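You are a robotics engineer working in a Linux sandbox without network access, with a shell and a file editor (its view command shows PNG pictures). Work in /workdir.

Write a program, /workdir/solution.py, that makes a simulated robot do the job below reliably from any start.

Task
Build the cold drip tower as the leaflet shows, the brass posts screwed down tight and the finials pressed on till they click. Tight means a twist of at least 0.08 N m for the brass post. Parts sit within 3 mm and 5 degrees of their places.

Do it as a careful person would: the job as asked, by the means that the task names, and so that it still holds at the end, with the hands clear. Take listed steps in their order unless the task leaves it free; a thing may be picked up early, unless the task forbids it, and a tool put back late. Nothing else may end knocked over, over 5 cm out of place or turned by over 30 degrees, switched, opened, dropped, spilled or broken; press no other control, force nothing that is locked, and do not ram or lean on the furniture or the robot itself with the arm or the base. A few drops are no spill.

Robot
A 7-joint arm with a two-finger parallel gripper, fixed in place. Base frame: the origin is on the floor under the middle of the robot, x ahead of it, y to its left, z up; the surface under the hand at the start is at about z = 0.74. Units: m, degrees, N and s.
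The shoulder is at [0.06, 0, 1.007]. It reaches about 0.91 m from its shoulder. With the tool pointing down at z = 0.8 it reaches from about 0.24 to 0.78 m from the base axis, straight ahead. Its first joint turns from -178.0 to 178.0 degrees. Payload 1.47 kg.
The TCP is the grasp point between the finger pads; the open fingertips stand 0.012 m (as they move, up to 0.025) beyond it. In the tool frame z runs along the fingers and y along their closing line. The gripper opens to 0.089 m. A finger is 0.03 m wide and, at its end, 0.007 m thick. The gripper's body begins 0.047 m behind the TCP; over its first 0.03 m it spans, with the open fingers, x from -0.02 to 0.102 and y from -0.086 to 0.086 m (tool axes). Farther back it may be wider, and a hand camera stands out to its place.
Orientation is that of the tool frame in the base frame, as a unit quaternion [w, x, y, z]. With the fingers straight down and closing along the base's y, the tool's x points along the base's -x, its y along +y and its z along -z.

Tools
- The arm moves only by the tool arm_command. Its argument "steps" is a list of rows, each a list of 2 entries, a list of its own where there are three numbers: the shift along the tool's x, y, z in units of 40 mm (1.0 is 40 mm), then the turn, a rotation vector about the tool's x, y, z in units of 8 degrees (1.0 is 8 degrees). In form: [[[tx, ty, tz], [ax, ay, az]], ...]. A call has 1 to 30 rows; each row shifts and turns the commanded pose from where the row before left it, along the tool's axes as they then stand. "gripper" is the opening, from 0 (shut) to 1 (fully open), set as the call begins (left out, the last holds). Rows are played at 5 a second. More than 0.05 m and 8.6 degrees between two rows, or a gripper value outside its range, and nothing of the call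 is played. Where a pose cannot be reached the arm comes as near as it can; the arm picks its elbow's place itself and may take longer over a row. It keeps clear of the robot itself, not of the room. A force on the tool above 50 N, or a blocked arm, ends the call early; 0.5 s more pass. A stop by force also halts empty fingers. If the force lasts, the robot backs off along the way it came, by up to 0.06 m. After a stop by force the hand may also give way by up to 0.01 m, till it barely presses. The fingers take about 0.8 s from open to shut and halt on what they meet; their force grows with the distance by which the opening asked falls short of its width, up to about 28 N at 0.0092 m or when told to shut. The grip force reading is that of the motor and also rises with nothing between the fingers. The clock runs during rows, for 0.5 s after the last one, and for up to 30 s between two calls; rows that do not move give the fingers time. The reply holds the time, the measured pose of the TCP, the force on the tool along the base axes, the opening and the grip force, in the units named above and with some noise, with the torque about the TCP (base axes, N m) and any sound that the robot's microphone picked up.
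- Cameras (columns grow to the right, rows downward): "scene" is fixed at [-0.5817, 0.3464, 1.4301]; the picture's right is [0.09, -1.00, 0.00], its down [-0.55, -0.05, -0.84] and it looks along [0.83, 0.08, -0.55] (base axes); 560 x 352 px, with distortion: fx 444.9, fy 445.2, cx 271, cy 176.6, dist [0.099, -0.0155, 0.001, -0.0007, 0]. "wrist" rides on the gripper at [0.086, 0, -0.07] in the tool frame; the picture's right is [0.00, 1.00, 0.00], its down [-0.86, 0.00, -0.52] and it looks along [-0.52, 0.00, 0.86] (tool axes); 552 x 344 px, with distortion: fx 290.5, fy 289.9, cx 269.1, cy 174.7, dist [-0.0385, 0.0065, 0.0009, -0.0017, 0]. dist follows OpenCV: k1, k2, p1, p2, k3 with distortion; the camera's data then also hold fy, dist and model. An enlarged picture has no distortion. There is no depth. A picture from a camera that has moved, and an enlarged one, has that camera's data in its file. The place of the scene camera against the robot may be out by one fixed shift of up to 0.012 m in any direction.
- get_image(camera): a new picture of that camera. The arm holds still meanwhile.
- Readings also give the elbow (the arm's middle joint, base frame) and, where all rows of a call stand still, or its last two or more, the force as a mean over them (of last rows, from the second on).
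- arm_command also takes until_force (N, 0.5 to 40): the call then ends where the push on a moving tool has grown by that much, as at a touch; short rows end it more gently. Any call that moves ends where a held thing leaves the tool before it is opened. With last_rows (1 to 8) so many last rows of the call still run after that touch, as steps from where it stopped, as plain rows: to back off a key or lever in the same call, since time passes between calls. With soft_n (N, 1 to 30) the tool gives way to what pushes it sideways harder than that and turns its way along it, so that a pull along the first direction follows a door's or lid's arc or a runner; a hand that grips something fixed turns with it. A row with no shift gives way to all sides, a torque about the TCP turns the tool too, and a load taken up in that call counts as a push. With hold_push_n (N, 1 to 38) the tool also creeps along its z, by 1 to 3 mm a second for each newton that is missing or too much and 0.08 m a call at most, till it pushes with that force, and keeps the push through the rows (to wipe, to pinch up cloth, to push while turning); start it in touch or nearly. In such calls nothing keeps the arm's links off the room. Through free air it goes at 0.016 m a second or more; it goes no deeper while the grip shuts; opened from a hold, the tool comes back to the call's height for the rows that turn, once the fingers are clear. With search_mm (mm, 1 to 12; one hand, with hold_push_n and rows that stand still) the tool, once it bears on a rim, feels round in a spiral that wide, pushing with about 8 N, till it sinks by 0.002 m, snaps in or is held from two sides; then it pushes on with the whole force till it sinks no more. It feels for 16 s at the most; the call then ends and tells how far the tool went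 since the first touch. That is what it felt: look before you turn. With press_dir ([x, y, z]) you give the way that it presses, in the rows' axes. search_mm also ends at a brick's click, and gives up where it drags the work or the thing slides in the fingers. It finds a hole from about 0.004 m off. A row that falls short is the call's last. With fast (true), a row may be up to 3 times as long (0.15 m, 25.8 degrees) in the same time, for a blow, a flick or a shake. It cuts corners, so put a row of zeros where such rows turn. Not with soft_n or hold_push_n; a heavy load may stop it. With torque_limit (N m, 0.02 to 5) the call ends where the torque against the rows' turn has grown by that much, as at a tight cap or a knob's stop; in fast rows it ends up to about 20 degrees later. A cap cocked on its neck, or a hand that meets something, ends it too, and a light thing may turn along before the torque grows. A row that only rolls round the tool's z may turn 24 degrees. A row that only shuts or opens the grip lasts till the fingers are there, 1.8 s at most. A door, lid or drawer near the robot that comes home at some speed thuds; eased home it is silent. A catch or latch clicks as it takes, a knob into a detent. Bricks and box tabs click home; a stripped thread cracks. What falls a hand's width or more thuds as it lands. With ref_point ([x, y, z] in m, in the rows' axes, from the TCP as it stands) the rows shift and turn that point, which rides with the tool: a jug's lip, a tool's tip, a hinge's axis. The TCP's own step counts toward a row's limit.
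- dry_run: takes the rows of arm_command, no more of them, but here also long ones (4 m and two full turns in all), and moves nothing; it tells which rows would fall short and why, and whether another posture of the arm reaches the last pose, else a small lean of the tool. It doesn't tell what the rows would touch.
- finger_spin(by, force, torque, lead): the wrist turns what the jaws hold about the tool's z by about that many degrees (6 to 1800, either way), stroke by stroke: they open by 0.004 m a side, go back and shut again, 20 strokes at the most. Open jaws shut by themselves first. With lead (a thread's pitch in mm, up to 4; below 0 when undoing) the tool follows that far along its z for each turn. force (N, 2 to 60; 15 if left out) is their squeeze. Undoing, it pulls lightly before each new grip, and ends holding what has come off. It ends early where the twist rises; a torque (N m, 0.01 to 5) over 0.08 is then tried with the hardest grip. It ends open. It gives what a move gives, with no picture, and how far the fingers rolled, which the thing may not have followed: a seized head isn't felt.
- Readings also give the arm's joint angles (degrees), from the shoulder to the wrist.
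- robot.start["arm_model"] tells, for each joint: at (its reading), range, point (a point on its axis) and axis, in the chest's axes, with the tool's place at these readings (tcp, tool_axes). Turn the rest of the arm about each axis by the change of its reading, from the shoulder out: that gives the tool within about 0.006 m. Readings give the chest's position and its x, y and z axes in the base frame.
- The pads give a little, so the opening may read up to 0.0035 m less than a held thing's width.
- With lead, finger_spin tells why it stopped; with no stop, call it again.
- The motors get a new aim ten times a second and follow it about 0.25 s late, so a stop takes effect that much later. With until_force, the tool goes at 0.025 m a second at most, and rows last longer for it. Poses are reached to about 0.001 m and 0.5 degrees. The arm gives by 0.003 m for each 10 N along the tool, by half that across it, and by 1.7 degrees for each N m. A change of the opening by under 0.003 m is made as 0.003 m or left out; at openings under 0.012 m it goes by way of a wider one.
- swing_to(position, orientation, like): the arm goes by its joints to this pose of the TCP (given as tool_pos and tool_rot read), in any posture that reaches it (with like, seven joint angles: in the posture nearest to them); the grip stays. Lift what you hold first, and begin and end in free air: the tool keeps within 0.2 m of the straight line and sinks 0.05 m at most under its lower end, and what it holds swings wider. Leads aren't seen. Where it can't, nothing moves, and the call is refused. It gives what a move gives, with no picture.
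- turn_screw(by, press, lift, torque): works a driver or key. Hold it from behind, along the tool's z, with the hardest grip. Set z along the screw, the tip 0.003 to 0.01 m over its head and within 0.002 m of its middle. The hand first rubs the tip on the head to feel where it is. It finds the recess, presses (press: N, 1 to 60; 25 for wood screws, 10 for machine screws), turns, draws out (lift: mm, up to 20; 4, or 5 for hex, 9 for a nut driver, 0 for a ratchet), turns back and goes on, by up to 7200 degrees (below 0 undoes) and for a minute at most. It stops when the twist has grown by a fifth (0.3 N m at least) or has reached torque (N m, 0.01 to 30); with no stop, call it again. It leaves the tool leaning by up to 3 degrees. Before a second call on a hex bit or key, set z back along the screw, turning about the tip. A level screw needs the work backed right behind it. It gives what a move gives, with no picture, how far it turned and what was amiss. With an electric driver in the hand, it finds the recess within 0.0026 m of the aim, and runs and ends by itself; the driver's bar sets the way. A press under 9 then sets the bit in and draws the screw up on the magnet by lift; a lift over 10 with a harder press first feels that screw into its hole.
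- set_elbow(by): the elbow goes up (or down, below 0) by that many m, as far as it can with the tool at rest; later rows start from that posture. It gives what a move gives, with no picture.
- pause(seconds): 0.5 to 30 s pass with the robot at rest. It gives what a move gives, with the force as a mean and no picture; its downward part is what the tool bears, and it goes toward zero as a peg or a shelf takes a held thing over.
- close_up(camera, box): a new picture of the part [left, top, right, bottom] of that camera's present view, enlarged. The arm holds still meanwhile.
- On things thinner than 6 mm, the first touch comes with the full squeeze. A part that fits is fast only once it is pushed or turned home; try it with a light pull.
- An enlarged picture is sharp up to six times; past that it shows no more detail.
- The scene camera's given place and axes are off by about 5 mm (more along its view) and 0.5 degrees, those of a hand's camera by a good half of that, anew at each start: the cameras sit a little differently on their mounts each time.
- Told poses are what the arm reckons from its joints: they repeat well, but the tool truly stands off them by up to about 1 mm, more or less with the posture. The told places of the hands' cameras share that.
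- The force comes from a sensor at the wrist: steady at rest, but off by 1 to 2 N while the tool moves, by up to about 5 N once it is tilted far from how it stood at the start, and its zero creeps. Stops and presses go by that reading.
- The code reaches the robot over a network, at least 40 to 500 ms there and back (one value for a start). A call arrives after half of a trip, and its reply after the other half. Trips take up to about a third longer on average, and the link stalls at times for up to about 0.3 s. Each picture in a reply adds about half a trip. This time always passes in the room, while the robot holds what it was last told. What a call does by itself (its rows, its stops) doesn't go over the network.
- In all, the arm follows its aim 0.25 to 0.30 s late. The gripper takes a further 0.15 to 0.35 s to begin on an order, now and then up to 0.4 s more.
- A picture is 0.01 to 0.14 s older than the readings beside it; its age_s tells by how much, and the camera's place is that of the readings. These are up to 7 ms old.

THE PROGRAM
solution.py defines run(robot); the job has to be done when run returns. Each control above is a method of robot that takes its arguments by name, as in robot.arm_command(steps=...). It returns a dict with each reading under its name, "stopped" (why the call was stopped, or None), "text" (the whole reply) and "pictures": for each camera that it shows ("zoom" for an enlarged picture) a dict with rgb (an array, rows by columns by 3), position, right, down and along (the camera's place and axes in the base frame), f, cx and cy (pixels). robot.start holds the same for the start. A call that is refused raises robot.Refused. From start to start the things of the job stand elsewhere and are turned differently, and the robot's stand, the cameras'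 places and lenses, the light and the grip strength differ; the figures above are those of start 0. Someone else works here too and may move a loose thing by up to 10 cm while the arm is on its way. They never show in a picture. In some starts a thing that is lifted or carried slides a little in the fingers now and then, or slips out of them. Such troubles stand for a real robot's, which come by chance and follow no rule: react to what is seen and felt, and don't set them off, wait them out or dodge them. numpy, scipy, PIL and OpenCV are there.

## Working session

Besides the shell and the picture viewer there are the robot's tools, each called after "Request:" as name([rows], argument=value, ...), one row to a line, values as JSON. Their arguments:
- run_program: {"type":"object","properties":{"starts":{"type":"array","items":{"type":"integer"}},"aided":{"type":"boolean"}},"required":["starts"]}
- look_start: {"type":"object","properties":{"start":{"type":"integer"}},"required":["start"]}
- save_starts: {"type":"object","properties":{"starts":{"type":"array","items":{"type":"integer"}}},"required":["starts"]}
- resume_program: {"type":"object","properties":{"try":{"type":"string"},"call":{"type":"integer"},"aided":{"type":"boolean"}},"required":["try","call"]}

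Start 0 reads:
t: 0.0
tool_pos: [0.4806, 0.2332, 0.9867]
tool_rot: [0.001, 0.001, 1.0, 0.001]
force: [0.0, 0.0, 0.0]
ft_torque: [0.0, 0.0, 0.0]
opening: 0.0887
finger_force: 0.0
joint angles: [21.9, 1.4, 7.2, 112.0, -0.2, 66.5, -150.8]
elbow: [0.1129, 0.0281, 1.299]
chest position: [-0.0, -0.0001, 1.0069]
chest axes: [[1.0, 0.0, 0.0], [0.0, 1.0, 0.0], [0.0, 0.0, 1.0]]
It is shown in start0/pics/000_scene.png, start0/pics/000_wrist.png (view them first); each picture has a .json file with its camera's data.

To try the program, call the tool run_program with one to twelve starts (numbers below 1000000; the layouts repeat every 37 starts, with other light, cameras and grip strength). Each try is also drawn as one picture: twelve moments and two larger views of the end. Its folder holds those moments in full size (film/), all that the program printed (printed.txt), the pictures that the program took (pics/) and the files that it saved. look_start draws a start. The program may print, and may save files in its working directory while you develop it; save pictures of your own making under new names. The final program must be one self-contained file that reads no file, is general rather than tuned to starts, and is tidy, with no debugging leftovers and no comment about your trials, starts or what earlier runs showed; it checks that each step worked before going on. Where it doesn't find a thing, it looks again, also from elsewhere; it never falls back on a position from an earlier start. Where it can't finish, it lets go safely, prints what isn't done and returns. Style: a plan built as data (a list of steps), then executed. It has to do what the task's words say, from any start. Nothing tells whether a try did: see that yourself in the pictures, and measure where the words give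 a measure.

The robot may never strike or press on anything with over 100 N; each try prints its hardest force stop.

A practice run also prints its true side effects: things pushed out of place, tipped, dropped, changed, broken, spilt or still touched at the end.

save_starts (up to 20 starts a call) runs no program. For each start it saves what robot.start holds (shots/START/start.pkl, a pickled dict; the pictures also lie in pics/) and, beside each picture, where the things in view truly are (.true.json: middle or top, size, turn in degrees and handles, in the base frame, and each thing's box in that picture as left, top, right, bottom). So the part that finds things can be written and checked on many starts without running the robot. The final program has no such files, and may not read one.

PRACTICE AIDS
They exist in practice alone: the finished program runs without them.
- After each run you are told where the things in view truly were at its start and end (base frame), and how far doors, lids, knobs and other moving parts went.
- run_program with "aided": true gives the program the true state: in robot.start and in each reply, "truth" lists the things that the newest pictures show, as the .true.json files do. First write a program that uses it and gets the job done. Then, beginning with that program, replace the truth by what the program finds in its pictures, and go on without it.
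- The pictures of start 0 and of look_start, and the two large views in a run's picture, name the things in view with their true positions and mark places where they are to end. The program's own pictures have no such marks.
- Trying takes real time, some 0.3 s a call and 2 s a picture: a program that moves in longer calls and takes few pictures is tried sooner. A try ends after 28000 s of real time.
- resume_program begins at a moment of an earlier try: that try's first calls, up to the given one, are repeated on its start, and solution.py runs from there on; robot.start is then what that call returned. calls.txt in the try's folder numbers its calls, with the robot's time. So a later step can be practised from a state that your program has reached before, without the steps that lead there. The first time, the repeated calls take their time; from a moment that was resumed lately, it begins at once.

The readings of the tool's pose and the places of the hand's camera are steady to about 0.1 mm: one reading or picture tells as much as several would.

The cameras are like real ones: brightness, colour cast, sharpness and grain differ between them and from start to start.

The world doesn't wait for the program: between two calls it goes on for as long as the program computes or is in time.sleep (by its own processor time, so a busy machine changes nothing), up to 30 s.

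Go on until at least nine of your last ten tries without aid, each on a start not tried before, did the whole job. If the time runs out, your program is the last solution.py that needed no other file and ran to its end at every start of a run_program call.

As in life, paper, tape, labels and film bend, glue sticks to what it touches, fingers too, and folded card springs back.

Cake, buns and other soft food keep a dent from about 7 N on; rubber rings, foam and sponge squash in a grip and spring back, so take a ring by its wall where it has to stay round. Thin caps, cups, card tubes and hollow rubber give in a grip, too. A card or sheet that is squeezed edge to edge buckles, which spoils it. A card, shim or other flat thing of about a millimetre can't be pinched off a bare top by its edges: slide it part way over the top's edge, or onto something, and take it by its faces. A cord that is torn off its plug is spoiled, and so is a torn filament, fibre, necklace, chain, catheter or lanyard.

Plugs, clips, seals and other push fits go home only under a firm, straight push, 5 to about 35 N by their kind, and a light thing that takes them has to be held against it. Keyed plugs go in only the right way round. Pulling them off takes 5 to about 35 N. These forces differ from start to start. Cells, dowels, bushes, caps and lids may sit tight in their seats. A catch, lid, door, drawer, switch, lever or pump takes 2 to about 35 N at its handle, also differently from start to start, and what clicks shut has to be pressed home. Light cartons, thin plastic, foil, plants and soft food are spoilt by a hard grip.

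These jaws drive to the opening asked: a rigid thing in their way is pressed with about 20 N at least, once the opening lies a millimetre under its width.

```bash
cd /workdir; ls -laR . | head -50; cat start0/pics/*.json; nproc; free -g; python3 -c "import cv2, scipy, numpy; print(cv2.__version__, scipy.__version__, numpy.__version__)"
```

```text
.:
total 16
drwxr-xr-x  4 agent agent 4096 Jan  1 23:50 .
drwxr-xr-x 22 root  root  4096 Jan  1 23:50 ..
drwxr-xr-x  2 agent agent 4096 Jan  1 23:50 pics
drwxr-xr-x  3 agent agent 4096 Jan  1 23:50 start0

./pics:
total 8
drwxr-xr-x 2 agent agent 4096 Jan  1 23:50 .
drwxr-xr-x 4 agent agent 4096 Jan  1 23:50 ..

./start0:
total 12
drwxr-xr-x 3 agent agent 4096 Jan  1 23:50 .
drwxr-xr-x 4 agent agent 4096 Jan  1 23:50 ..
drwxr-xr-x 2 agent agent 4096 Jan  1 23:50 pics

./start0/pics:
total 596
drwxr-xr-x 2 agent agent   4096 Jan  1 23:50 .
drwxr-xr-x 3 agent agent   4096 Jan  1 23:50 ..
-rw-r--r-- 1 agent agent    276 Jan  1  1970 000_scene.json
-rw-r--r-- 1 agent agent 328877 Jan  1  1970 000_scene.png
-rw-r--r-- 1 agent agent    274 Jan  1  1970 000_wrist.json
-rw-r--r-- 1 agent agent 258936 Jan  1  1970 000_wrist.png
{"position": [-0.5817, 0.3464, 1.4301], "right": [0.0947, -0.9955, 0.0], "down": [-0.5474, -0.0521, -0.8352], "along": [0.8315, 0.0791, -0.5499], "f": 444.9, "cx": 271.0, "cy": 176.6, "fy": 445.2, "dist": [0.099, -0.0155, 0.001, -0.0007, 0], "model": "radial", "age_s": 0.037}{"position": [0.3939, 0.2333, 1.0573], "right": [0.0032, 1.0, 0.0007], "down": [0.8555, -0.0032, 0.5178], "along": [0.5178, -0.001, -0.8555], "f": 290.5, "cx": 269.1, "cy": 174.7, "fy": 289.9, "dist": [-0.0385, 0.0065, 0.0009, -0.0017, 0], "model": "radial", "age_s": 0.019}2
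               total        used        free      shared  buff/cache   available
Mem:               3           0           3           0           0           3
Swap:              0           0           0
4.12.0 1.16.1 2.3.5
```

View /workdir/start0/pics/000_scene.png

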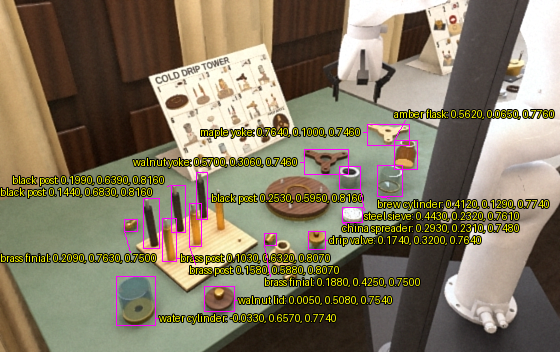

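View /workdir/start0/pics/000_wrist.png

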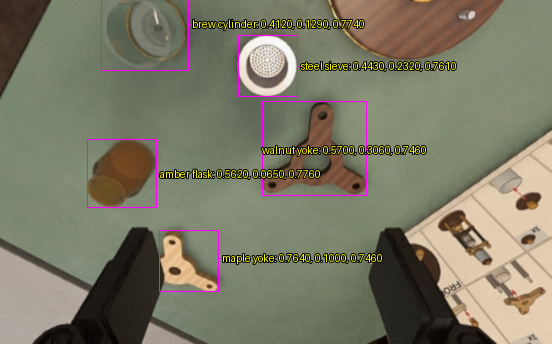

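Request:
save_starts(starts=[0,1,2,3,4,5,6,7,8,9,10,11,12,13,14,15,16,17,18,19])

```text
shots/0: start.pkl, pics/000_scene.true.json, pics/000_wrist.true.json
shots/1: start.pkl, pics/000_scene.true.json, pics/000_wrist.true.json
shots/2: start.pkl, pics/000_scene.true.json, pics/000_wrist.true.json
shots/3: start.pkl, pics/000_scene.true.json, pics/000_wrist.true.json
shots/4: start.pkl, pics/000_scene.true.json, pics/000_wrist.true.json
shots/5: start.pkl, pics/000_scene.true.json, pics/000_wrist.true.json
shots/6: start.pkl, pics/000_scene.true.json, pics/000_wrist.true.json
shots/7: start.pkl, pics/000_scene.true.json, pics/000_wrist.true.json
shots/8: start.pkl, pics/000_scene.true.json, pics/000_wrist.true.json
shots/9: start.pkl, pics/000_scene.true.json, pics/000_wrist.true.json
shots/10: start.pkl, pics/000_scene.true.json, pics/000_wrist.true.json
shots/11: start.pkl, pics/000_scene.true.json, pics/000_wrist.true.json
shots/12: start.pkl, pics/000_scene.true.json, pics/000_wrist.true.json
shots/13: start.pkl, pics/000_scene.true.json, pics/000_wrist.true.json
shots/14: start.pkl, pics/000_scene.true.json, pics/000_wrist.true.json
shots/15: start.pkl, pics/000_scene.true.json, pics/000_wrist.true.json
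shots/16: start.pkl, pics/000_scene.true.json, pics/000_wrist.true.json
shots/17: start.pkl, pics/000_scene.true.json, pics/000_wrist.true.json
shots/18: start.pkl, pics/000_scene.true.json, pics/000_wrist.true.json
shots/19: start.pkl, pics/000_scene.true.json, pics/000_wrist.true.json
```

```bash
cd /workdir; ls -R shots | head -30; cat shots/0/pics/*scene*.true.json
```

```text
shots:
0
1
10
11
12
13
14
15
16
17
18
19
2
3
4
5
6
7
8
9

shots/0:
pics
start.pkl

shots/0/pics:
000_scene.json
000_scene.png
000_scene.true.json
{"time_s": 0.0, "things": [{"name": "black post", "centre": [0.144, 0.683, 0.816], "size": [0.018, 0.018, 0.128], "yaw": -39.0, "tilt": 0, "foot_top_z": [0.752, 0.88], "box": [143, 198, 159, 248]}, {"name": "black post", "centre": [0.199, 0.639, 0.816], "size": [0.018, 0.018, 0.128], "yaw": -39.0, "tilt": 0, "foot_top_z": [0.752, 0.88], "box": [171, 185, 185, 232]}, {"name": "black post", "centre": [0.253, 0.595, 0.816], "size": [0.018, 0.018, 0.128], "yaw": -39.0, "tilt": 0, "foot_top_z": [0.752, 0.88], "box": [196, 172, 207, 219]}, {"name": "walnut yoke", "centre": [0.57, 0.306, 0.746], "size": [0.132, 0.119, 0.012], "yaw": -31.0, "tilt": 0, "foot_top_z": [0.74, 0.752], "box": [304, 149, 348, 174]}, {"name": "maple yoke", "centre": [0.764, 0.1, 0.746], "size": [0.132, 0.119, 0.012], "yaw": -36.0, "tilt": 0, "foot_top_z": [0.74, 0.752], "box": [367, 124, 409, 145]}, {"name": "amber flask", "centre": [0.562, 0.065, 0.776], "size": [0.056, 0.056, 0.072], "yaw": -99.0, "tilt": 0, "foot_top_z": [0.74, 0.812], "box": [394, 140, 417, 169]}, {"name": "brew cylinder", "centre": [0.412, 0.129, 0.774], "size": [0.054, 0.054, 0.069], "yaw": 85.0, "tilt": 0, "foot_top_z": [0.74, 0.809], "box": [377, 165, 402, 196]}, {"name": "steel sieve", "centre": [0.443, 0.232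, 0.761], "size": [0.054, 0.054, 0.043], "yaw": 5.0, "tilt": 0, "foot_top_z": [0.74, 0.783], "box": [339, 166, 360, 189]}, {"name": "china spreader", "centre": [0.293, 0.231, 0.748], "size": [0.048, 0.048, 0.017], "yaw": -95.0, "tilt": 0, "foot_top_z": [0.74, 0.757], "box": [342, 207, 362, 222]}, {"name": "drip valve", "centre": [0.174, 0.32, 0.764], "size": [0.038, 0.038, 0.049], "yaw": 13.0, "tilt": 0, "foot_top_z": [0.74, 0.789], "box": [308, 231, 325, 249]}, {"name": "water cylinder", "centre": [-0.033, 0.657, 0.774], "size": [0.058, 0.058, 0.068], "yaw": -159.0, "tilt": 0, "foot_top_z": [0.74, 0.808], "box": [116, 276, 155, 325]}, {"name": "walnut lid", "centre": [0.005, 0.508, 0.754], "size": [0.058, 0.058, 0.029], "yaw": -109.0, "tilt": 0, "foot_top_z": [0.74, 0.769], "box": [204, 286, 234, 311]}, {"name": "brass post", "centre": [0.103, 0.632, 0.807], "size": [0.018, 0.018, 0.111], "yaw": -39.0, "tilt": 0, "foot_top_z": [0.752, 0.863], "box": [162, 218, 176, 261]}, {"name": "brass finial", "centre": [0.209, 0.763, 0.75], "size": [0.021, 0.021, 0.029], "yaw": -90.0, "tilt": 85, "foot_top_z": [0.736, 0.764], "box": [124, 219, 137, 231]}, {"name": "brass post", "centre": [0.158, 0.588, 0.807], "size": [0.018, 0.018, 0.111], "yaw": -39.0, "tilt": 0, "foot_top_z": [0.752, 0.863], "box": [189, 203, 201, 246]}, {"name": "brass finial", "centre": [0.188, 0.425, 0.75], "size": [0.021, 0.021, 0.029], "yaw": -136.0, "tilt": 85, "foot_top_z": [0.736, 0.764], "box": [264, 233, 276, 245]}]}
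```

```bash
cd /workdir; python3 -c "
import pickle, json
s=pickle.load(open('shots/0/start.pkl','rb'))
for k,v in s.items():
    if k=='pictures':
        for c,p in v.items(): print(c,{a:(b if a!='rgb' else b.shape) for a,b in p.items()})
    else: print(k,v)
"; cat shots/0/pics/*wrist.true.json
python3 -c "
from PIL import Image
ims=[Image.open(f'/workdir/shots/{i}/pics/000_scene.png') for i in range(12)]
W=Image.new('RGB',(560*3,352*4))
for i,m in enumerate(ims): W.paste(m,((i%3)*560,(i//3)*352))
W.save('/tmp/a.png')
ims[0].resize((1680,1056),Image.LANCZOS).save('/tmp/b.png')
"
```

```text
stopped None
text t: 0.0
tool_pos: [0.4806, 0.2332, 0.9867]
tool_rot: [0.001, 0.001, 1.0, 0.001]
force: [0.0, 0.0, 0.0]
ft_torque: [0.0, 0.0, 0.0]
opening: 0.0887
finger_force: 0.0
joint angles: [21.9, 1.4, 7.2, 112.0, -0.2, 66.5, -150.8]
elbow: [0.1129, 0.0281, 1.299]
chest position: [-0.0, -0.0001, 1.0069]
chest axes: [[1.0, 0.0, 0.0], [0.0, 1.0, 0.0], [0.0, 0.0, 1.0]]
t 0.0
tool_pos [0.4806, 0.2332, 0.9867]
tool_rot [0.001, 0.001, 1.0, 0.001]
force [0.0, 0.0, 0.0]
ft_torque [0.0, 0.0, 0.0]
opening 0.0887
finger_force 0.0
joint angles [21.9, 1.4, 7.2, 112.0, -0.2, 66.5, -150.8]
elbow [0.1129, 0.0281, 1.299]
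chest position [-0.0, -0.0001, 1.0069]
chest axes [[1.0, 0.0, 0.0], [0.0, 1.0, 0.0], [0.0, 0.0, 1.0]]
scene {'position': array([-0.5817,  0.3464,  1.4301]), 'right': array([ 0.0947, -0.9955,  0.    ]), 'down': array([-0.5474, -0.0521, -0.8352]), 'along': array([ 0.8315,  0.0791, -0.5499]), 'f': 444.9, 'cx': 271.0, 'cy': 176.6, 'fy': 445.2, 'dist': array([ 0.099 , -0.0155,  0.001 , -0.0007,  0.    ]), 'model': 'radial', 'age_s': 0.037, 'rgb': (352, 560, 3)}
wrist {'position': array([0.3939, 0.2333, 1.0573]), 'right': array([3.2e-03, 1.0e+00, 7.0e-04]), 'down': array([ 0.8555, -0.0032,  0.5178]), 'along': array([ 0.5178, -0.001 , -0.8555]), 'f': 290.5, 'cx': 269.1, 'cy': 174.7, 'fy': 289.9, 'dist': array([-0.0385,  0.0065,  0.0009, -0.0017,  0.    ]), 'model': 'radial', 'age_s': 0.019, 'rgb': (344, 552, 3)}
arm_model {'at': [21.91, 1.41, 7.16, 112.04, -0.16, 66.48, -150.79], 'range': [[-175.0, 175.0], [-116.0, 118.0], [-175.0, 175.0], [-3.0, 181.0], [-175.0, 175.0], [-95.0, 178.0], [-175.0, 175.0]], 'point': [[0.06, 0.0, 0.0], [0.06, 0.0, 0.0], [0.0667, 0.0027, 0.2929], [0.1125, 0.0282, 0.2916], [0.4141, 0.196, 0.2265], [0.4141, 0.196, 0.2265], [0.4805, 0.2331, 0.1296]], 'axis': [[0.0, 0.0, 1.0], [-0.3731, 0.9278, 0.0], [0.0228, 0.0092, 0.9997], [-0.4858, 0.8741, 0.0031], [0.8014, 0.4468, -0.3978], [-0.4867, 0.8736, 0.0005], [0.0009, 0.0011, -1.0]], 'slides': [False, False, False, False, False, False, False], 'tcp': [0.4807, 0.2332, -0.0202], 'tool_axes': [[-1.0, 0.0015, -0.0009], [0.0015, 1.0, 0.0011], [0.0009, 0.0011, -1.0]]}
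{"time_s": 0.0, "things": [{"name": "black post", "centre": [0.144, 0.683, 0.816], "size": [0.018, 0.018, 0.128], "yaw": -39.0, "tilt": 0, "foot_top_z": [0.752, 0.88]}, {"name": "black post", "centre": [0.199, 0.639, 0.816], "size": [0.018, 0.018, 0.128], "yaw": -39.0, "tilt": 0, "foot_top_z": [0.752, 0.88]}, {"name": "black post", "centre": [0.253, 0.595, 0.816], "size": [0.018, 0.018, 0.128], "yaw": -39.0, "tilt": 0, "foot_top_z": [0.752, 0.88]}, {"name": "walnut yoke", "centre": [0.57, 0.306, 0.746], "size": [0.132, 0.119, 0.012], "yaw": -31.0, "tilt": 0, "foot_top_z": [0.74, 0.752], "box": [262, 101, 366, 195]}, {"name": "maple yoke", "centre": [0.764, 0.1, 0.746], "size": [0.132, 0.119, 0.012], "yaw": -36.0, "tilt": 0, "foot_top_z": [0.74, 0.752], "box": [159, 230, 218, 291]}, {"name": "amber flask", "centre": [0.562, 0.065, 0.776], "size": [0.056, 0.056, 0.072], "yaw": -99.0, "tilt": 0, "foot_top_z": [0.74, 0.812], "box": [87, 139, 156, 207]}, {"name": "brew cylinder", "centre": [0.412, 0.129, 0.774], "size": [0.054, 0.054, 0.069], "yaw": 85.0, "tilt": 0, "foot_top_z": [0.74, 0.809], "box": [101, -6, 188, 70]}, {"name": "steel sieve", "centre": [0.443, 0.232, 0.761], "size": [0.054, 0.054, 0.043], "yaw": 5.0, "tilt": 0, "foot_top_z": [0.74, 0.783], "box": [238, 35, 297, 96]}, {"name": "china spreader", "centre": [0.293, 0.231, 0.748], "size": [0.048, 0.048, 0.017], "yaw": -95.0, "tilt": 0, "foot_top_z": [0.74, 0.757]}, {"name": "drip valve", "centre": [0.174, 0.32, 0.764], "size": [0.038, 0.038, 0.049], "yaw": 13.0, "tilt": 0, "foot_top_z": [0.74, 0.789]}, {"name": "water cylinder", "centre": [-0.033, 0.657, 0.774], "size": [0.058, 0.058, 0.068], "yaw": -159.0, "tilt": 0, "foot_top_z": [0.74, 0.808]}, {"name": "walnut lid", "centre": [0.005, 0.508, 0.754], "size":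 [0.058, 0.058, 0.029], "yaw": -109.0, "tilt": 0, "foot_top_z": [0.74, 0.769]}, {"name": "brass post", "centre": [0.103, 0.632, 0.807], "size": [0.018, 0.018, 0.111], "yaw": -39.0, "tilt": 0, "foot_top_z": [0.752, 0.863]}, {"name": "brass finial", "centre": [0.209, 0.763, 0.75], "size": [0.021, 0.021, 0.029], "yaw": -90.0, "tilt": 85, "foot_top_z": [0.736, 0.764]}, {"name": "brass post", "centre": [0.158, 0.588, 0.807], "size": [0.018, 0.018, 0.111], "yaw": -39.0, "tilt": 0, "foot_top_z": [0.752, 0.863]}, {"name": "brass finial", "centre": [0.188, 0.425, 0.75], "size": [0.021, 0.021, 0.029], "yaw": -136.0, "tilt": 85, "foot_top_z": [0.736, 0.764]}]}
```

View /tmp/a.png

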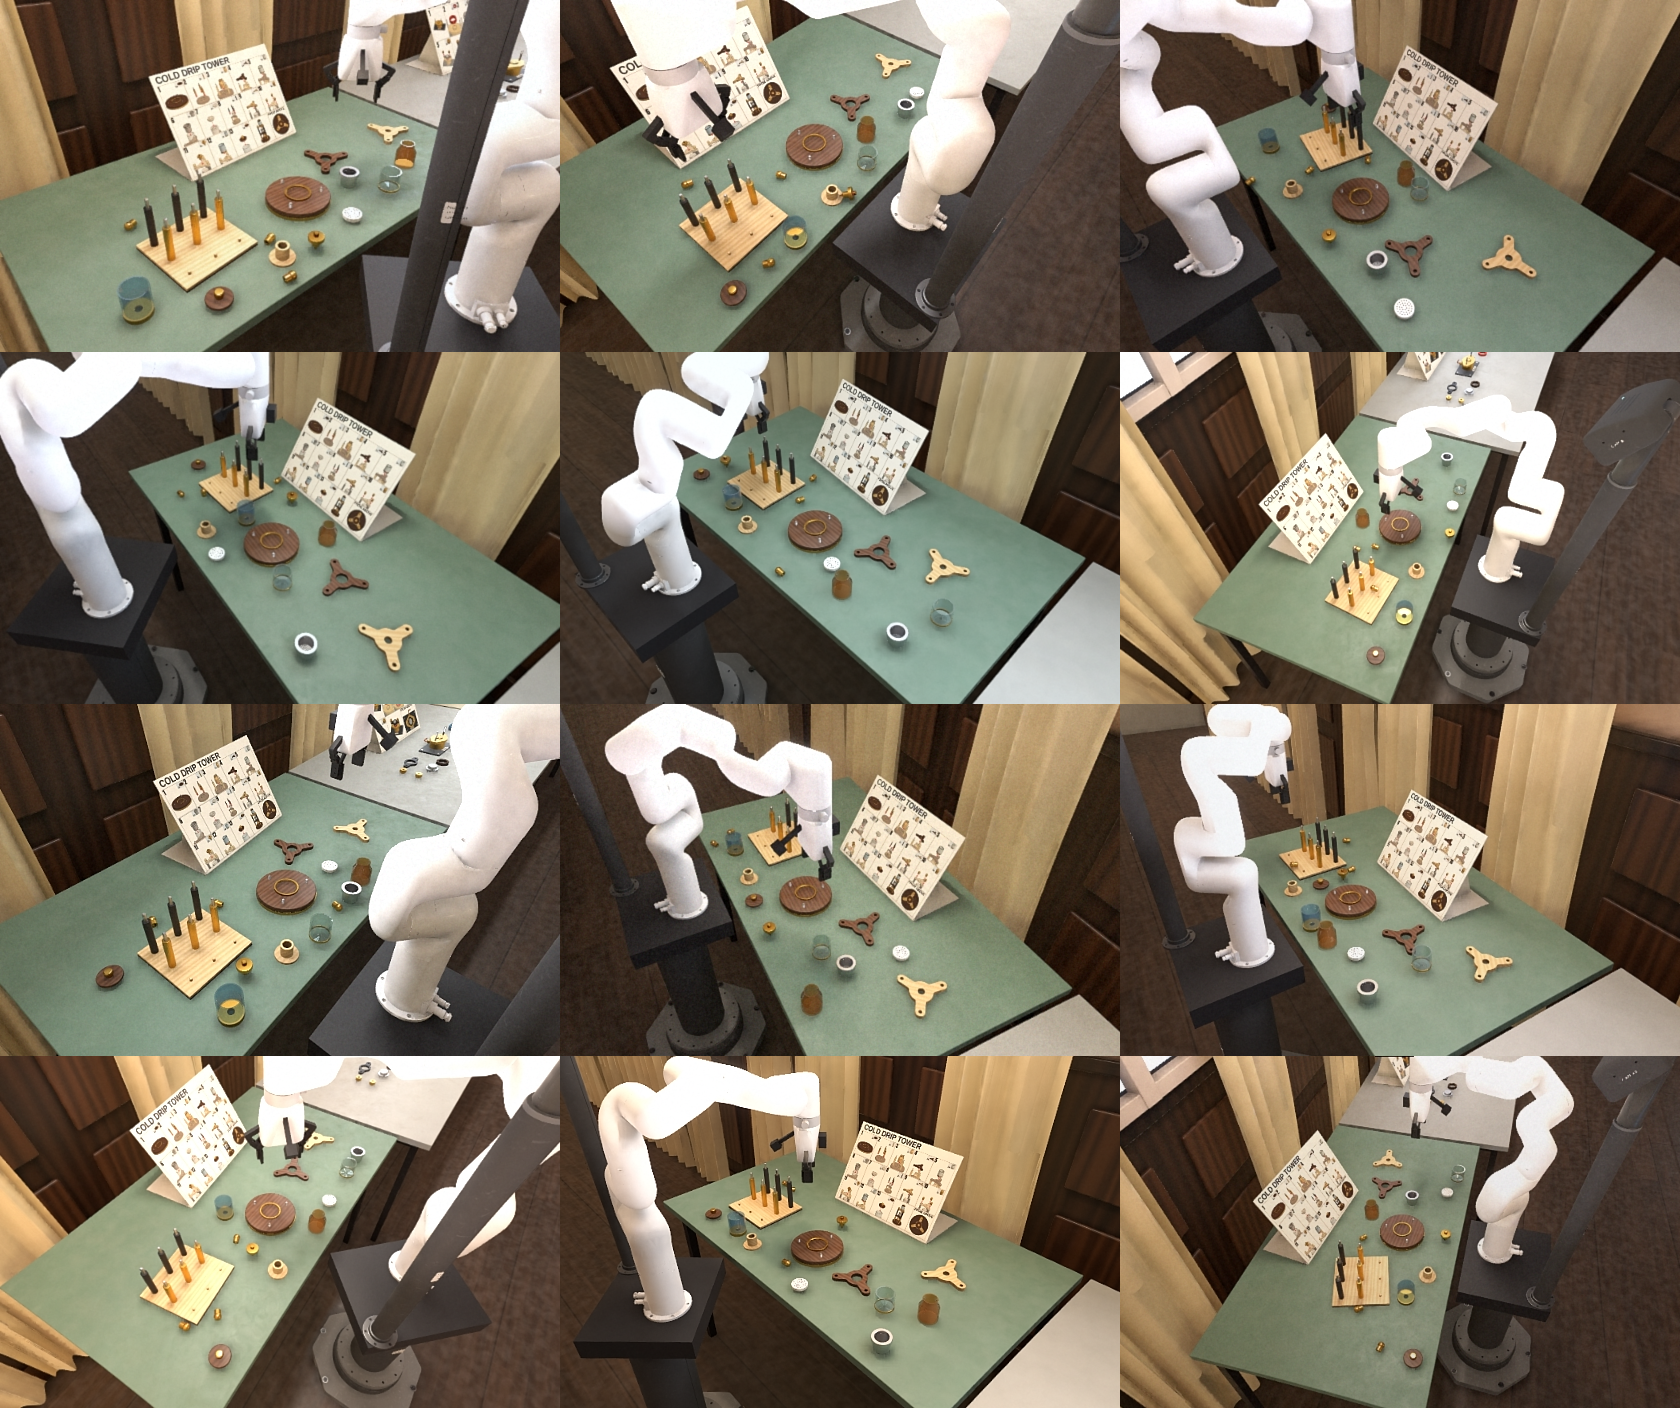

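View /tmp/b.png

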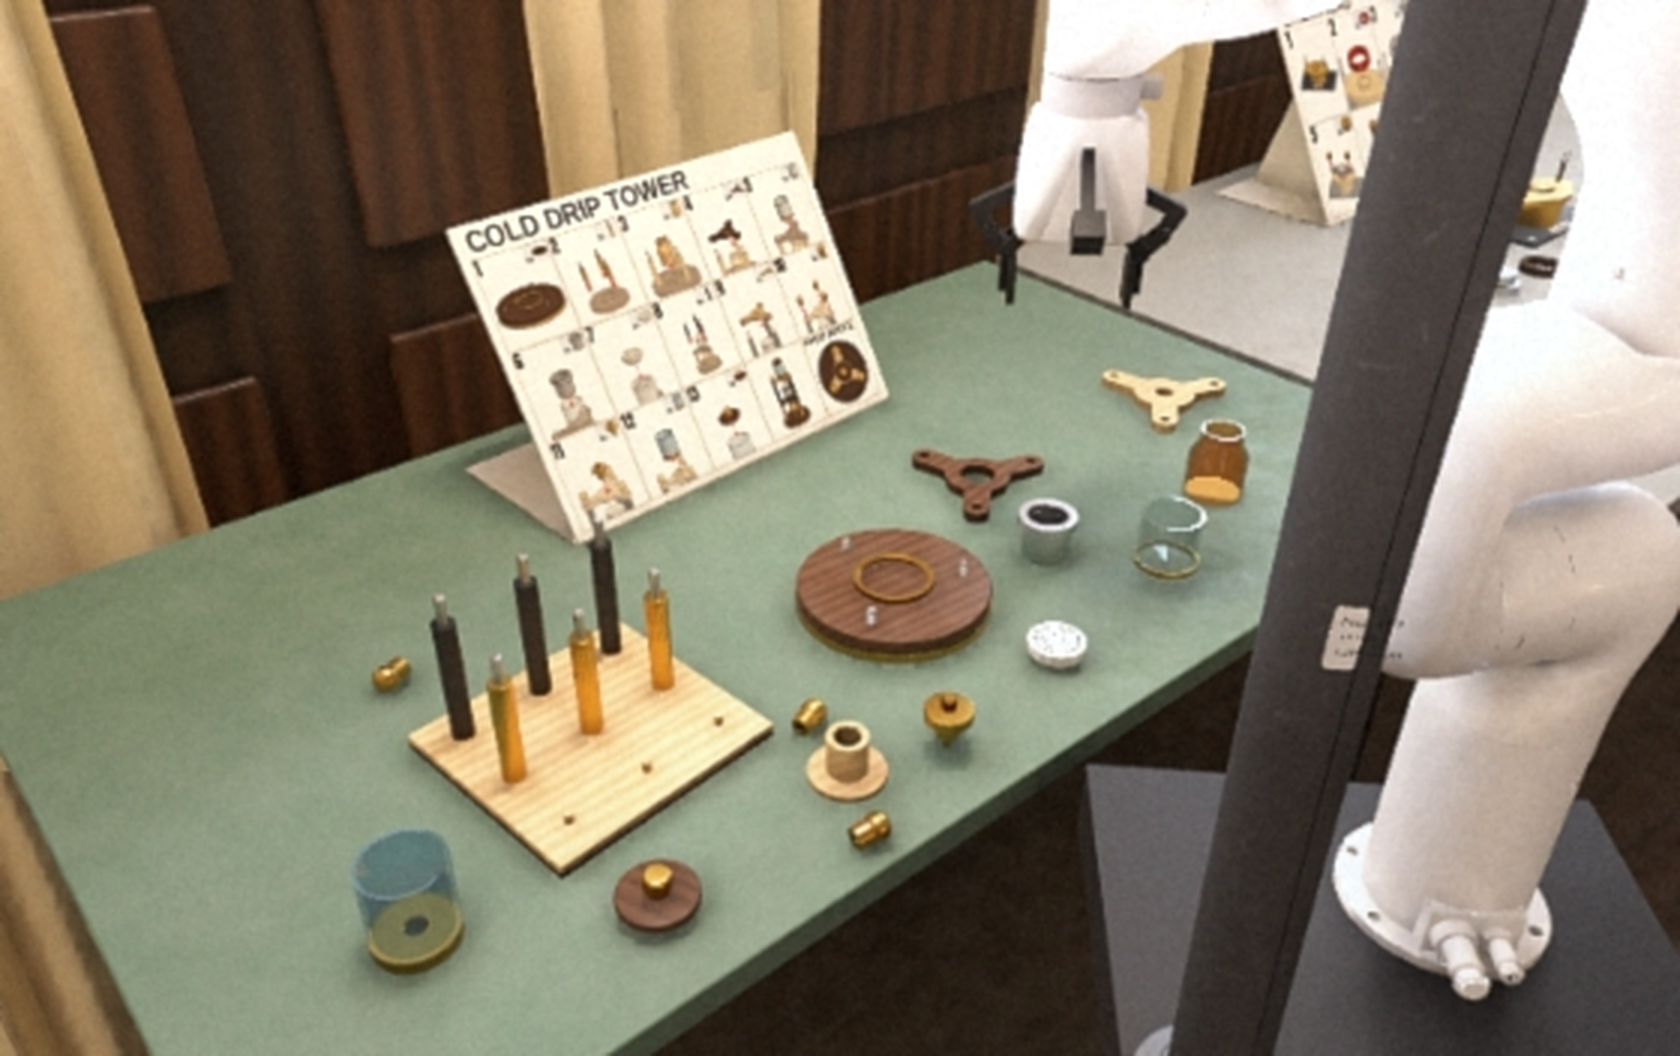

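```bash
cd /workdir; cat > solution.py <<'EOF'
import numpy as np
from PIL import Image
def run(robot):
    boxes = {'l0':[145,40,300,185],'l1':[150,70,215,125],'l2':[195,55,275,110],'l3':[160,105,225,150],'l4':[210,80,290,130],'l5':[175,130,245,182],'l6':[235,100,300,160],
      'base':[260,170,340,225],'rack':[130,165,262,295],'fin':[255,222,335,290],'gl':[335,135,425,200],'wat':[105,265,245,330],'yk':[300,118,415,178]}
    for k,b in boxes.items():
        r = robot.close_up(camera='scene', box=b)
        p = r['pictures']['zoom']
        print(k, p['rgb'].shape, {a:b for a,b in p.items() if a!='rgb'})
        Image.fromarray(p['rgb']).save(f'z_{k}.png')
    print(r)
EOF
```

```text
(no output)
```

Request:
run_program(starts=[0], aided=true)

```text
start 0: the program ran to its end; ended at 5 s after 13 calls; force stops 0; side effects: none; picture: runs/002_start0/film.png
truly, at the start (base frame, m): black post middle [0.144, 0.683, 0.816], turned -39.0 degrees; black post middle [0.199, 0.639, 0.816], turned -39.0 degrees; black post middle [0.253, 0.595, 0.816], turned -39.0 degrees; walnut yoke middle [0.57, 0.306, 0.746], turned -31.0 degrees; maple yoke middle [0.764, 0.1, 0.746], turned -36.0 degrees; amber flask middle [0.562, 0.065, 0.776], turned -99.0 degrees; brew cylinder middle [0.412, 0.129, 0.774], turned 85.0 degrees; steel sieve middle [0.443, 0.232, 0.761], turned 5.0 degrees; china spreader middle [0.293, 0.231, 0.748], turned -95.0 degrees; drip valve middle [0.174, 0.32, 0.764], turned 13.0 degrees; water cylinder middle [-0.033, 0.657, 0.774], turned -159.0 degrees; walnut lid middle [0.005, 0.508, 0.754], turned -109.0 degrees; brass post middle [0.103, 0.632, 0.807], turned -39.0 degrees; brass finial middle [0.209, 0.763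, 0.75], turned -90.0 degrees; brass post middle [0.158, 0.588, 0.807], turned -39.0 degrees; brass finial middle [0.188, 0.425, 0.75], turned -136.0 degrees
truly, at the end (base frame, m): black post middle [0.144, 0.683, 0.816], turned -39.0 degrees; black post middle [0.199, 0.639, 0.816], turned -39.0 degrees; black post middle [0.253, 0.595, 0.816], turned -39.0 degrees; walnut yoke middle [0.57, 0.306, 0.746], turned -31.0 degrees; maple yoke middle [0.764, 0.1, 0.746], turned -36.0 degrees; amber flask middle [0.562, 0.065, 0.776], turned -99.0 degrees; brew cylinder middle [0.412, 0.129, 0.774], turned 85.0 degrees; steel sieve middle [0.443, 0.232, 0.761], turned 5.0 degrees; china spreader middle [0.293, 0.231, 0.748], turned -95.0 degrees; drip valve middle [0.174, 0.32, 0.764], turned 13.0 degrees; water cylinder middle [-0.033, 0.657, 0.774], turned -159.0 degrees; walnut lid middle [0.005, 0.508, 0.754], turned -109.0 degrees; brass post middle [0.103, 0.632, 0.807], turned -39.0 degrees; brass finial middle [0.209, 0.763, 0.75], turned -90.0 degrees; brass post middle [0.158, 0.588, 0.807], turned -39.0 degrees; brass finial middle [0.188, 0.425, 0.75], turned -136.0 degrees
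lt': 0, 'foot_top_z': [0.74, 0.783]}, {'name': 'china spreader', 'centre': [0.293, 0.231, 0.748], 'size': [0.048, 0.048, 0.017], 'yaw': -95.0, 'tilt': 0, 'foot_top_z': [0.74, 0.757]}, {'name': 'drip valve', 'centre': [0.174, 0.32, 0.764], 'size': [0.038, 0.038, 0.049], 'yaw': 13.0, 'tilt': 0, 'foot_top_z': [0.74, 0.789]}, {'name': 'water cylinder', 'centre': [-0.033, 0.657, 0.774], 'size': [0.058, 0.058, 0.068], 'yaw': -159.0, 'tilt': 0, 'foot_top_z': [0.74, 0.808]}, {'name': 'walnut lid', 'centre': [0.005, 0.508, 0.754], 'size': [0.058, 0.058, 0.029], 'yaw': -109.0, 'tilt': 0, 'foot_top_z': [0.74, 0.769]}, {'name': 'brass post', 'centre': [0.103, 0.632, 0.807], 'size': [0.018, 0.018, 0.111], 'yaw': -39.0, 'tilt': 0, 'foot_top_z': [0.752, 0.863]}, {'name': 'brass finial', 'centre': [0.209, 0.763, 0.75], 'size': [0.021, 0.021, 0.029], 'yaw': -90.0, 'tilt': 85, 'foot_top_z': [0.736, 0.764]}, {'name': 'brass post', 'centre': [0.158, 0.588, 0.807], 'size': [0.018, 0.018, 0.111], 'yaw': -39.0, 'tilt': 0, 'foot_top_z': [0.752, 0.863]}, {'name': 'brass finial', 'centre': [0.188, 0.425, 0.75], 'size': [0.021, 0.021, 0.029], 'yaw': -136.0, 'tilt': 85, 'foot_top_z': [0.736, 0.764]}], 'pictures': {'zoom': {'position': array([-0.5817,  0.3464,  1.4301]), 'right': array([ 0.0947, -0.9955,  0.    ]), 'down': array([-0.5474, -0.0521, -0.8352]), 'along': array([ 0.8315,  0.0791, -0.5499]), 'f': 2190.2, 'cx': -142.5, 'cy': 315.3, 'age_s': 0.046, 'rgb': array([[[108, 121,  96],
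        [106, 118,  94],
        [108, 118,  96],
        ...,
        [178, 170, 162],
        [173, 168, 158],
        [174, 167, 159]],

       [[107, 118,  94],
        [106, 117,  94],
        [108, 119,  97],
        ...,
        [178, 169, 161],
        [174, 166, 158],
        [174, 167, 159]],

       [[107, 119,  95],
        [106, 118,  95],
        [106, 119,  95],
        ...,
        [178, 169, 161],
        [174, 166, 158],
        [175, 167, 159]],

       ...,

       [[114,  77,  55],
        [116,  76,  57],
        [119,  80,  59],
        ...,
        [116, 132, 115],
        [117, 133, 114],
        [118, 135, 117]],

       [[117,  79,  58],
        [120,  79,  60],
        [125,  82,  62],
        ...,
        [118, 133, 116],
        [120, 134, 118],
        [120, 135, 118]],

       [[126,  82,  62],
        [127,  86,  66],
        [126,  83,  62],
        ...,
        [117, 132, 114],
        [121, 135, 119],
        [124, 136, 121]]], shape=(350, 560, 3), dtype=uint8)}}}
```

```bash
cd /workdir; ls -R runs/002_start0 | head -80; cat runs/002_start0/calls.txt; cut -c1-300 runs/002_start0/printed.txt | head -14
cat > /workdir/mont.py <<'EOF'
import sys
from PIL import Image
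def mont(files, out, cols=3, scale=1.0):
    ims=[Image.open(f).convert('RGB') if isinstance(f,str) else Image.fromarray(f) for f in files]
    if scale!=1: ims=[m.resize((int(m.width*scale),int(m.height*scale)),Image.LANCZOS) for m in ims]
    w=max(m.width for m in ims); h=max(m.height for m in ims)
    rows=(len(ims)+cols-1)//cols
    W=Image.new('RGB',(w*cols,h*rows))
    for i,m in enumerate(ims): W.paste(m,((i%cols)*w,(i//cols)*h))
    W.save(out)
if __name__=='__main__':
    mont(sys.argv[4:], sys.argv[1], int(sys.argv[2]), float(sys.argv[3]))
EOF
D=runs/002_start0; python3 mont.py /tmp/a.png 3 1 $(find $D -name 'z_l[1-6].png' | sort);  python3 mont.py /tmp/b.png 3 1 $(find $D -name 'z_[bfgrwy]*.png' | sort)
```

```text
runs/002_start0:
calls.txt
film
film.png
pics
printed.txt
solution.py
z_base.png
z_fin.png
z_gl.png
z_l0.png
z_l1.png
z_l2.png
z_l3.png
z_l4.png
z_l5.png
z_l6.png
z_rack.png
z_wat.png
z_yk.png

runs/002_start0/film:
00_0s.png
01_0s.png
02_0s.png
03_0s.png
04_0s.png
05_0s.png
06_5s.png
07_5s.png
08_5s.png
09_5s.png
10_5s.png
11_5s.png

runs/002_start0/pics:
000_scene.json
000_scene.png
000_wrist.json
000_wrist.png
001_zoom.json
001_zoom.png
002_zoom.json
002_zoom.png
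003_zoom.json
003_zoom.png
004_zoom.json
004_zoom.png
005_zoom.json
005_zoom.png
006_zoom.json
006_zoom.png
007_zoom.json
007_zoom.png
008_zoom.json
008_zoom.png
009_zoom.json
009_zoom.png
010_zoom.json
010_zoom.png
011_zoom.json
011_zoom.png
012_zoom.json
012_zoom.png
013_zoom.json
013_zoom.png
1 0.1 s close_up
2 0.5 s close_up
3 0.9 s close_up
4 1.2 s close_up
5 1.6 s close_up
6 2.0 s close_up
7 2.4 s close_up
8 2.7 s close_up
9 3.1 s close_up
10 3.5 s close_up
11 3.9 s close_up
12 4.3 s close_up
13 4.7 s close_up
l0 (350, 560, 3) {'position': array([-0.5817,  0.3464,  1.4301]), 'right': array([ 0.0947, -0.9955,  0.    ]), 'down': array([-0.5474, -0.0521, -0.8352]), 'along': array([ 0.8315,  0.0791, -0.5499]), 'f': 1083.6, 'cx': 396.8, 'cy': 329.5, 'age_s': 0.046}
l1 (350, 560, 3) {'position': array([-0.5817,  0.3464,  1.4301]), 'right': array([ 0.0947, -0.9955,  0.    ]), 'down': array([-0.5474, -0.0521, -0.8352]), 'along': array([ 0.8315,  0.0791, -0.5499]), 'f': 2845.3, 'cx': 841.3, 'cy': 677.0, 'age_s': 0.016}
l2 (350, 560, 3) {'position': array([-0.5817,  0.3464,  1.4301]), 'right': array([ 0.0947, -0.9955,  0.    ]), 'down': array([-0.5474, -0.0521, -0.8352]), 'along': array([ 0.8315,  0.0791, -0.5499]), 'f': 2857.8, 'cx': 509.9, 'cy': 775.6, 'age_s': 0.029}
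l3 (350, 560, 3) {'position': array([-0.5817,  0.3464,  1.4301]), 'right': array([ 0.0947, -0.9955,  0.    ]), 'down': array([-0.5474, -0.0521, -0.8352]), 'along': array([ 0.8315,  0.0791, -0.5499]), 'f': 3472.0, 'cx': 888.8, 'cy': 556.3, 'age_s': 0.031}
l4 (350, 560, 3) {'position': array([-0.5817,  0.3464,  1.4301]), 'right': array([ 0.0947, -0.9955,  0.    ]), 'down': array([-0.5474, -0.0521, -0.8352]), 'along': array([ 0.8315,  0.0791, -0.5499]), 'f': 3124.5, 'cx': 426.7, 'cy': 675.6, 'age_s': 0.034}
l5 (350, 560, 3) {'position': array([-0.5817,  0.3464,  1.4301]), 'right': array([ 0.0947, -0.9955,  0.    ]), 'down': array([-0.5474, -0.0521, -0.8352]), 'along': array([ 0.8315,  0.0791, -0.5499]), 'f': 2998.1, 'cx': 689.2, 'cy': 313.4, 'age_s': 0.037}
l6 (350, 560, 3) {'position': array([-0.5817,  0.3464,  1.4301]), 'right': array([ 0.0947, -0.9955,  0.    ]), 'down': array([-0.5474, -0.0521, -0.8352]), 'along': array([ 0.8315,  0.0791, -0.5499]), 'f': 2602.9, 'cx': 300.4, 'cy': 446.9, 'age_s': 0.016}
base (350, 560, 3) {'position': array([-0.5817,  0.3464,  1.4301]), 'right': array([ 0.0947, -0.9955,  0.    ]), 'down': array([-0.5474, -0.0521, -0.8352]), 'along': array([ 0.8315,  0.0791, -0.5499]), 'f': 2837.1, 'cx': 95.5, 'cy': 42.1, 'age_s': 0.029}
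rack (350, 560, 3) {'position': array([-0.5817,  0.3464,  1.4301]), 'right': array([ 0.0947, -0.9955,  0.    ]), 'down': array([-0.5474, -0.0521, -0.8352]), 'along': array([ 0.8315,  0.0791, -0.5499]), 'f': 1206.6, 'cx': 481.2, 'cy': 31.5, 'age_s': 0.042}
fin (350, 560, 3) {'position': array([-0.5817,  0.3464,  1.4301]), 'right': array([ 0.0947, -0.9955,  0.    ]), 'down': array([-0.5474, -0.0521, -0.8352]), 'along': array([ 0.8315,  0.0791, -0.5499]), 'f': 2316.0, 'cx': 155.5, 'cy': -235.6, 'age_s': 0.021}
gl (350, 560, 3) {'position': array([-0.5817,  0.3464,  1.4301]), 'right': array([ 0.0947, -0.9955,  0.    ]), 'down': array([-0.5474, -0.0521, -0.8352]), 'along': array([ 0.8315,  0.0791, -0.5499]), 'f': 2401.4, 'cx': -303.8, 'cy': 223.9, 'age_s': 0.034}
wat (350, 560, 3) {'position': array([-0.5817,  0.3464,  1.4301]), 'right': array([ 0.0947, -0.9955,  0.    ]), 'down': array([-0.5474, -0.0521, -0.8352]), 'along': array([ 0.8315,  0.0791, -0.5499]), 'f': 1813.1, 'cx': 664.4, 'cy': -310.2, 'age_s': 0.023}
yk (350, 560, 3) {'position': array([-0.5817,  0.3464,  1.4301]), 'right': array([ 0.0947, -0.9955,  0.    ]), 'down': array([-0.5474, -0.0521, -0.8352]), 'along': array([ 0.8315,  0.0791, -0.5499]), 'f': 2190.2, 'cx': -142.5, 'cy': 315.3, 'age_s': 0.046}
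{'stopped': None, 'text': '4.92 times; it has an f, cx and cy of its own', '4.92 times; it has an f, cx and cy of its own': '', 'truth': [{'name': 'black post', 'centre': [0.144, 0.683, 0.816], 'size': [0.018, 0.018, 0.128], 'yaw': -39.0, 'tilt': 0, 'foot_top_z': [0.752, 0.88]}, {'name': 'black post
```

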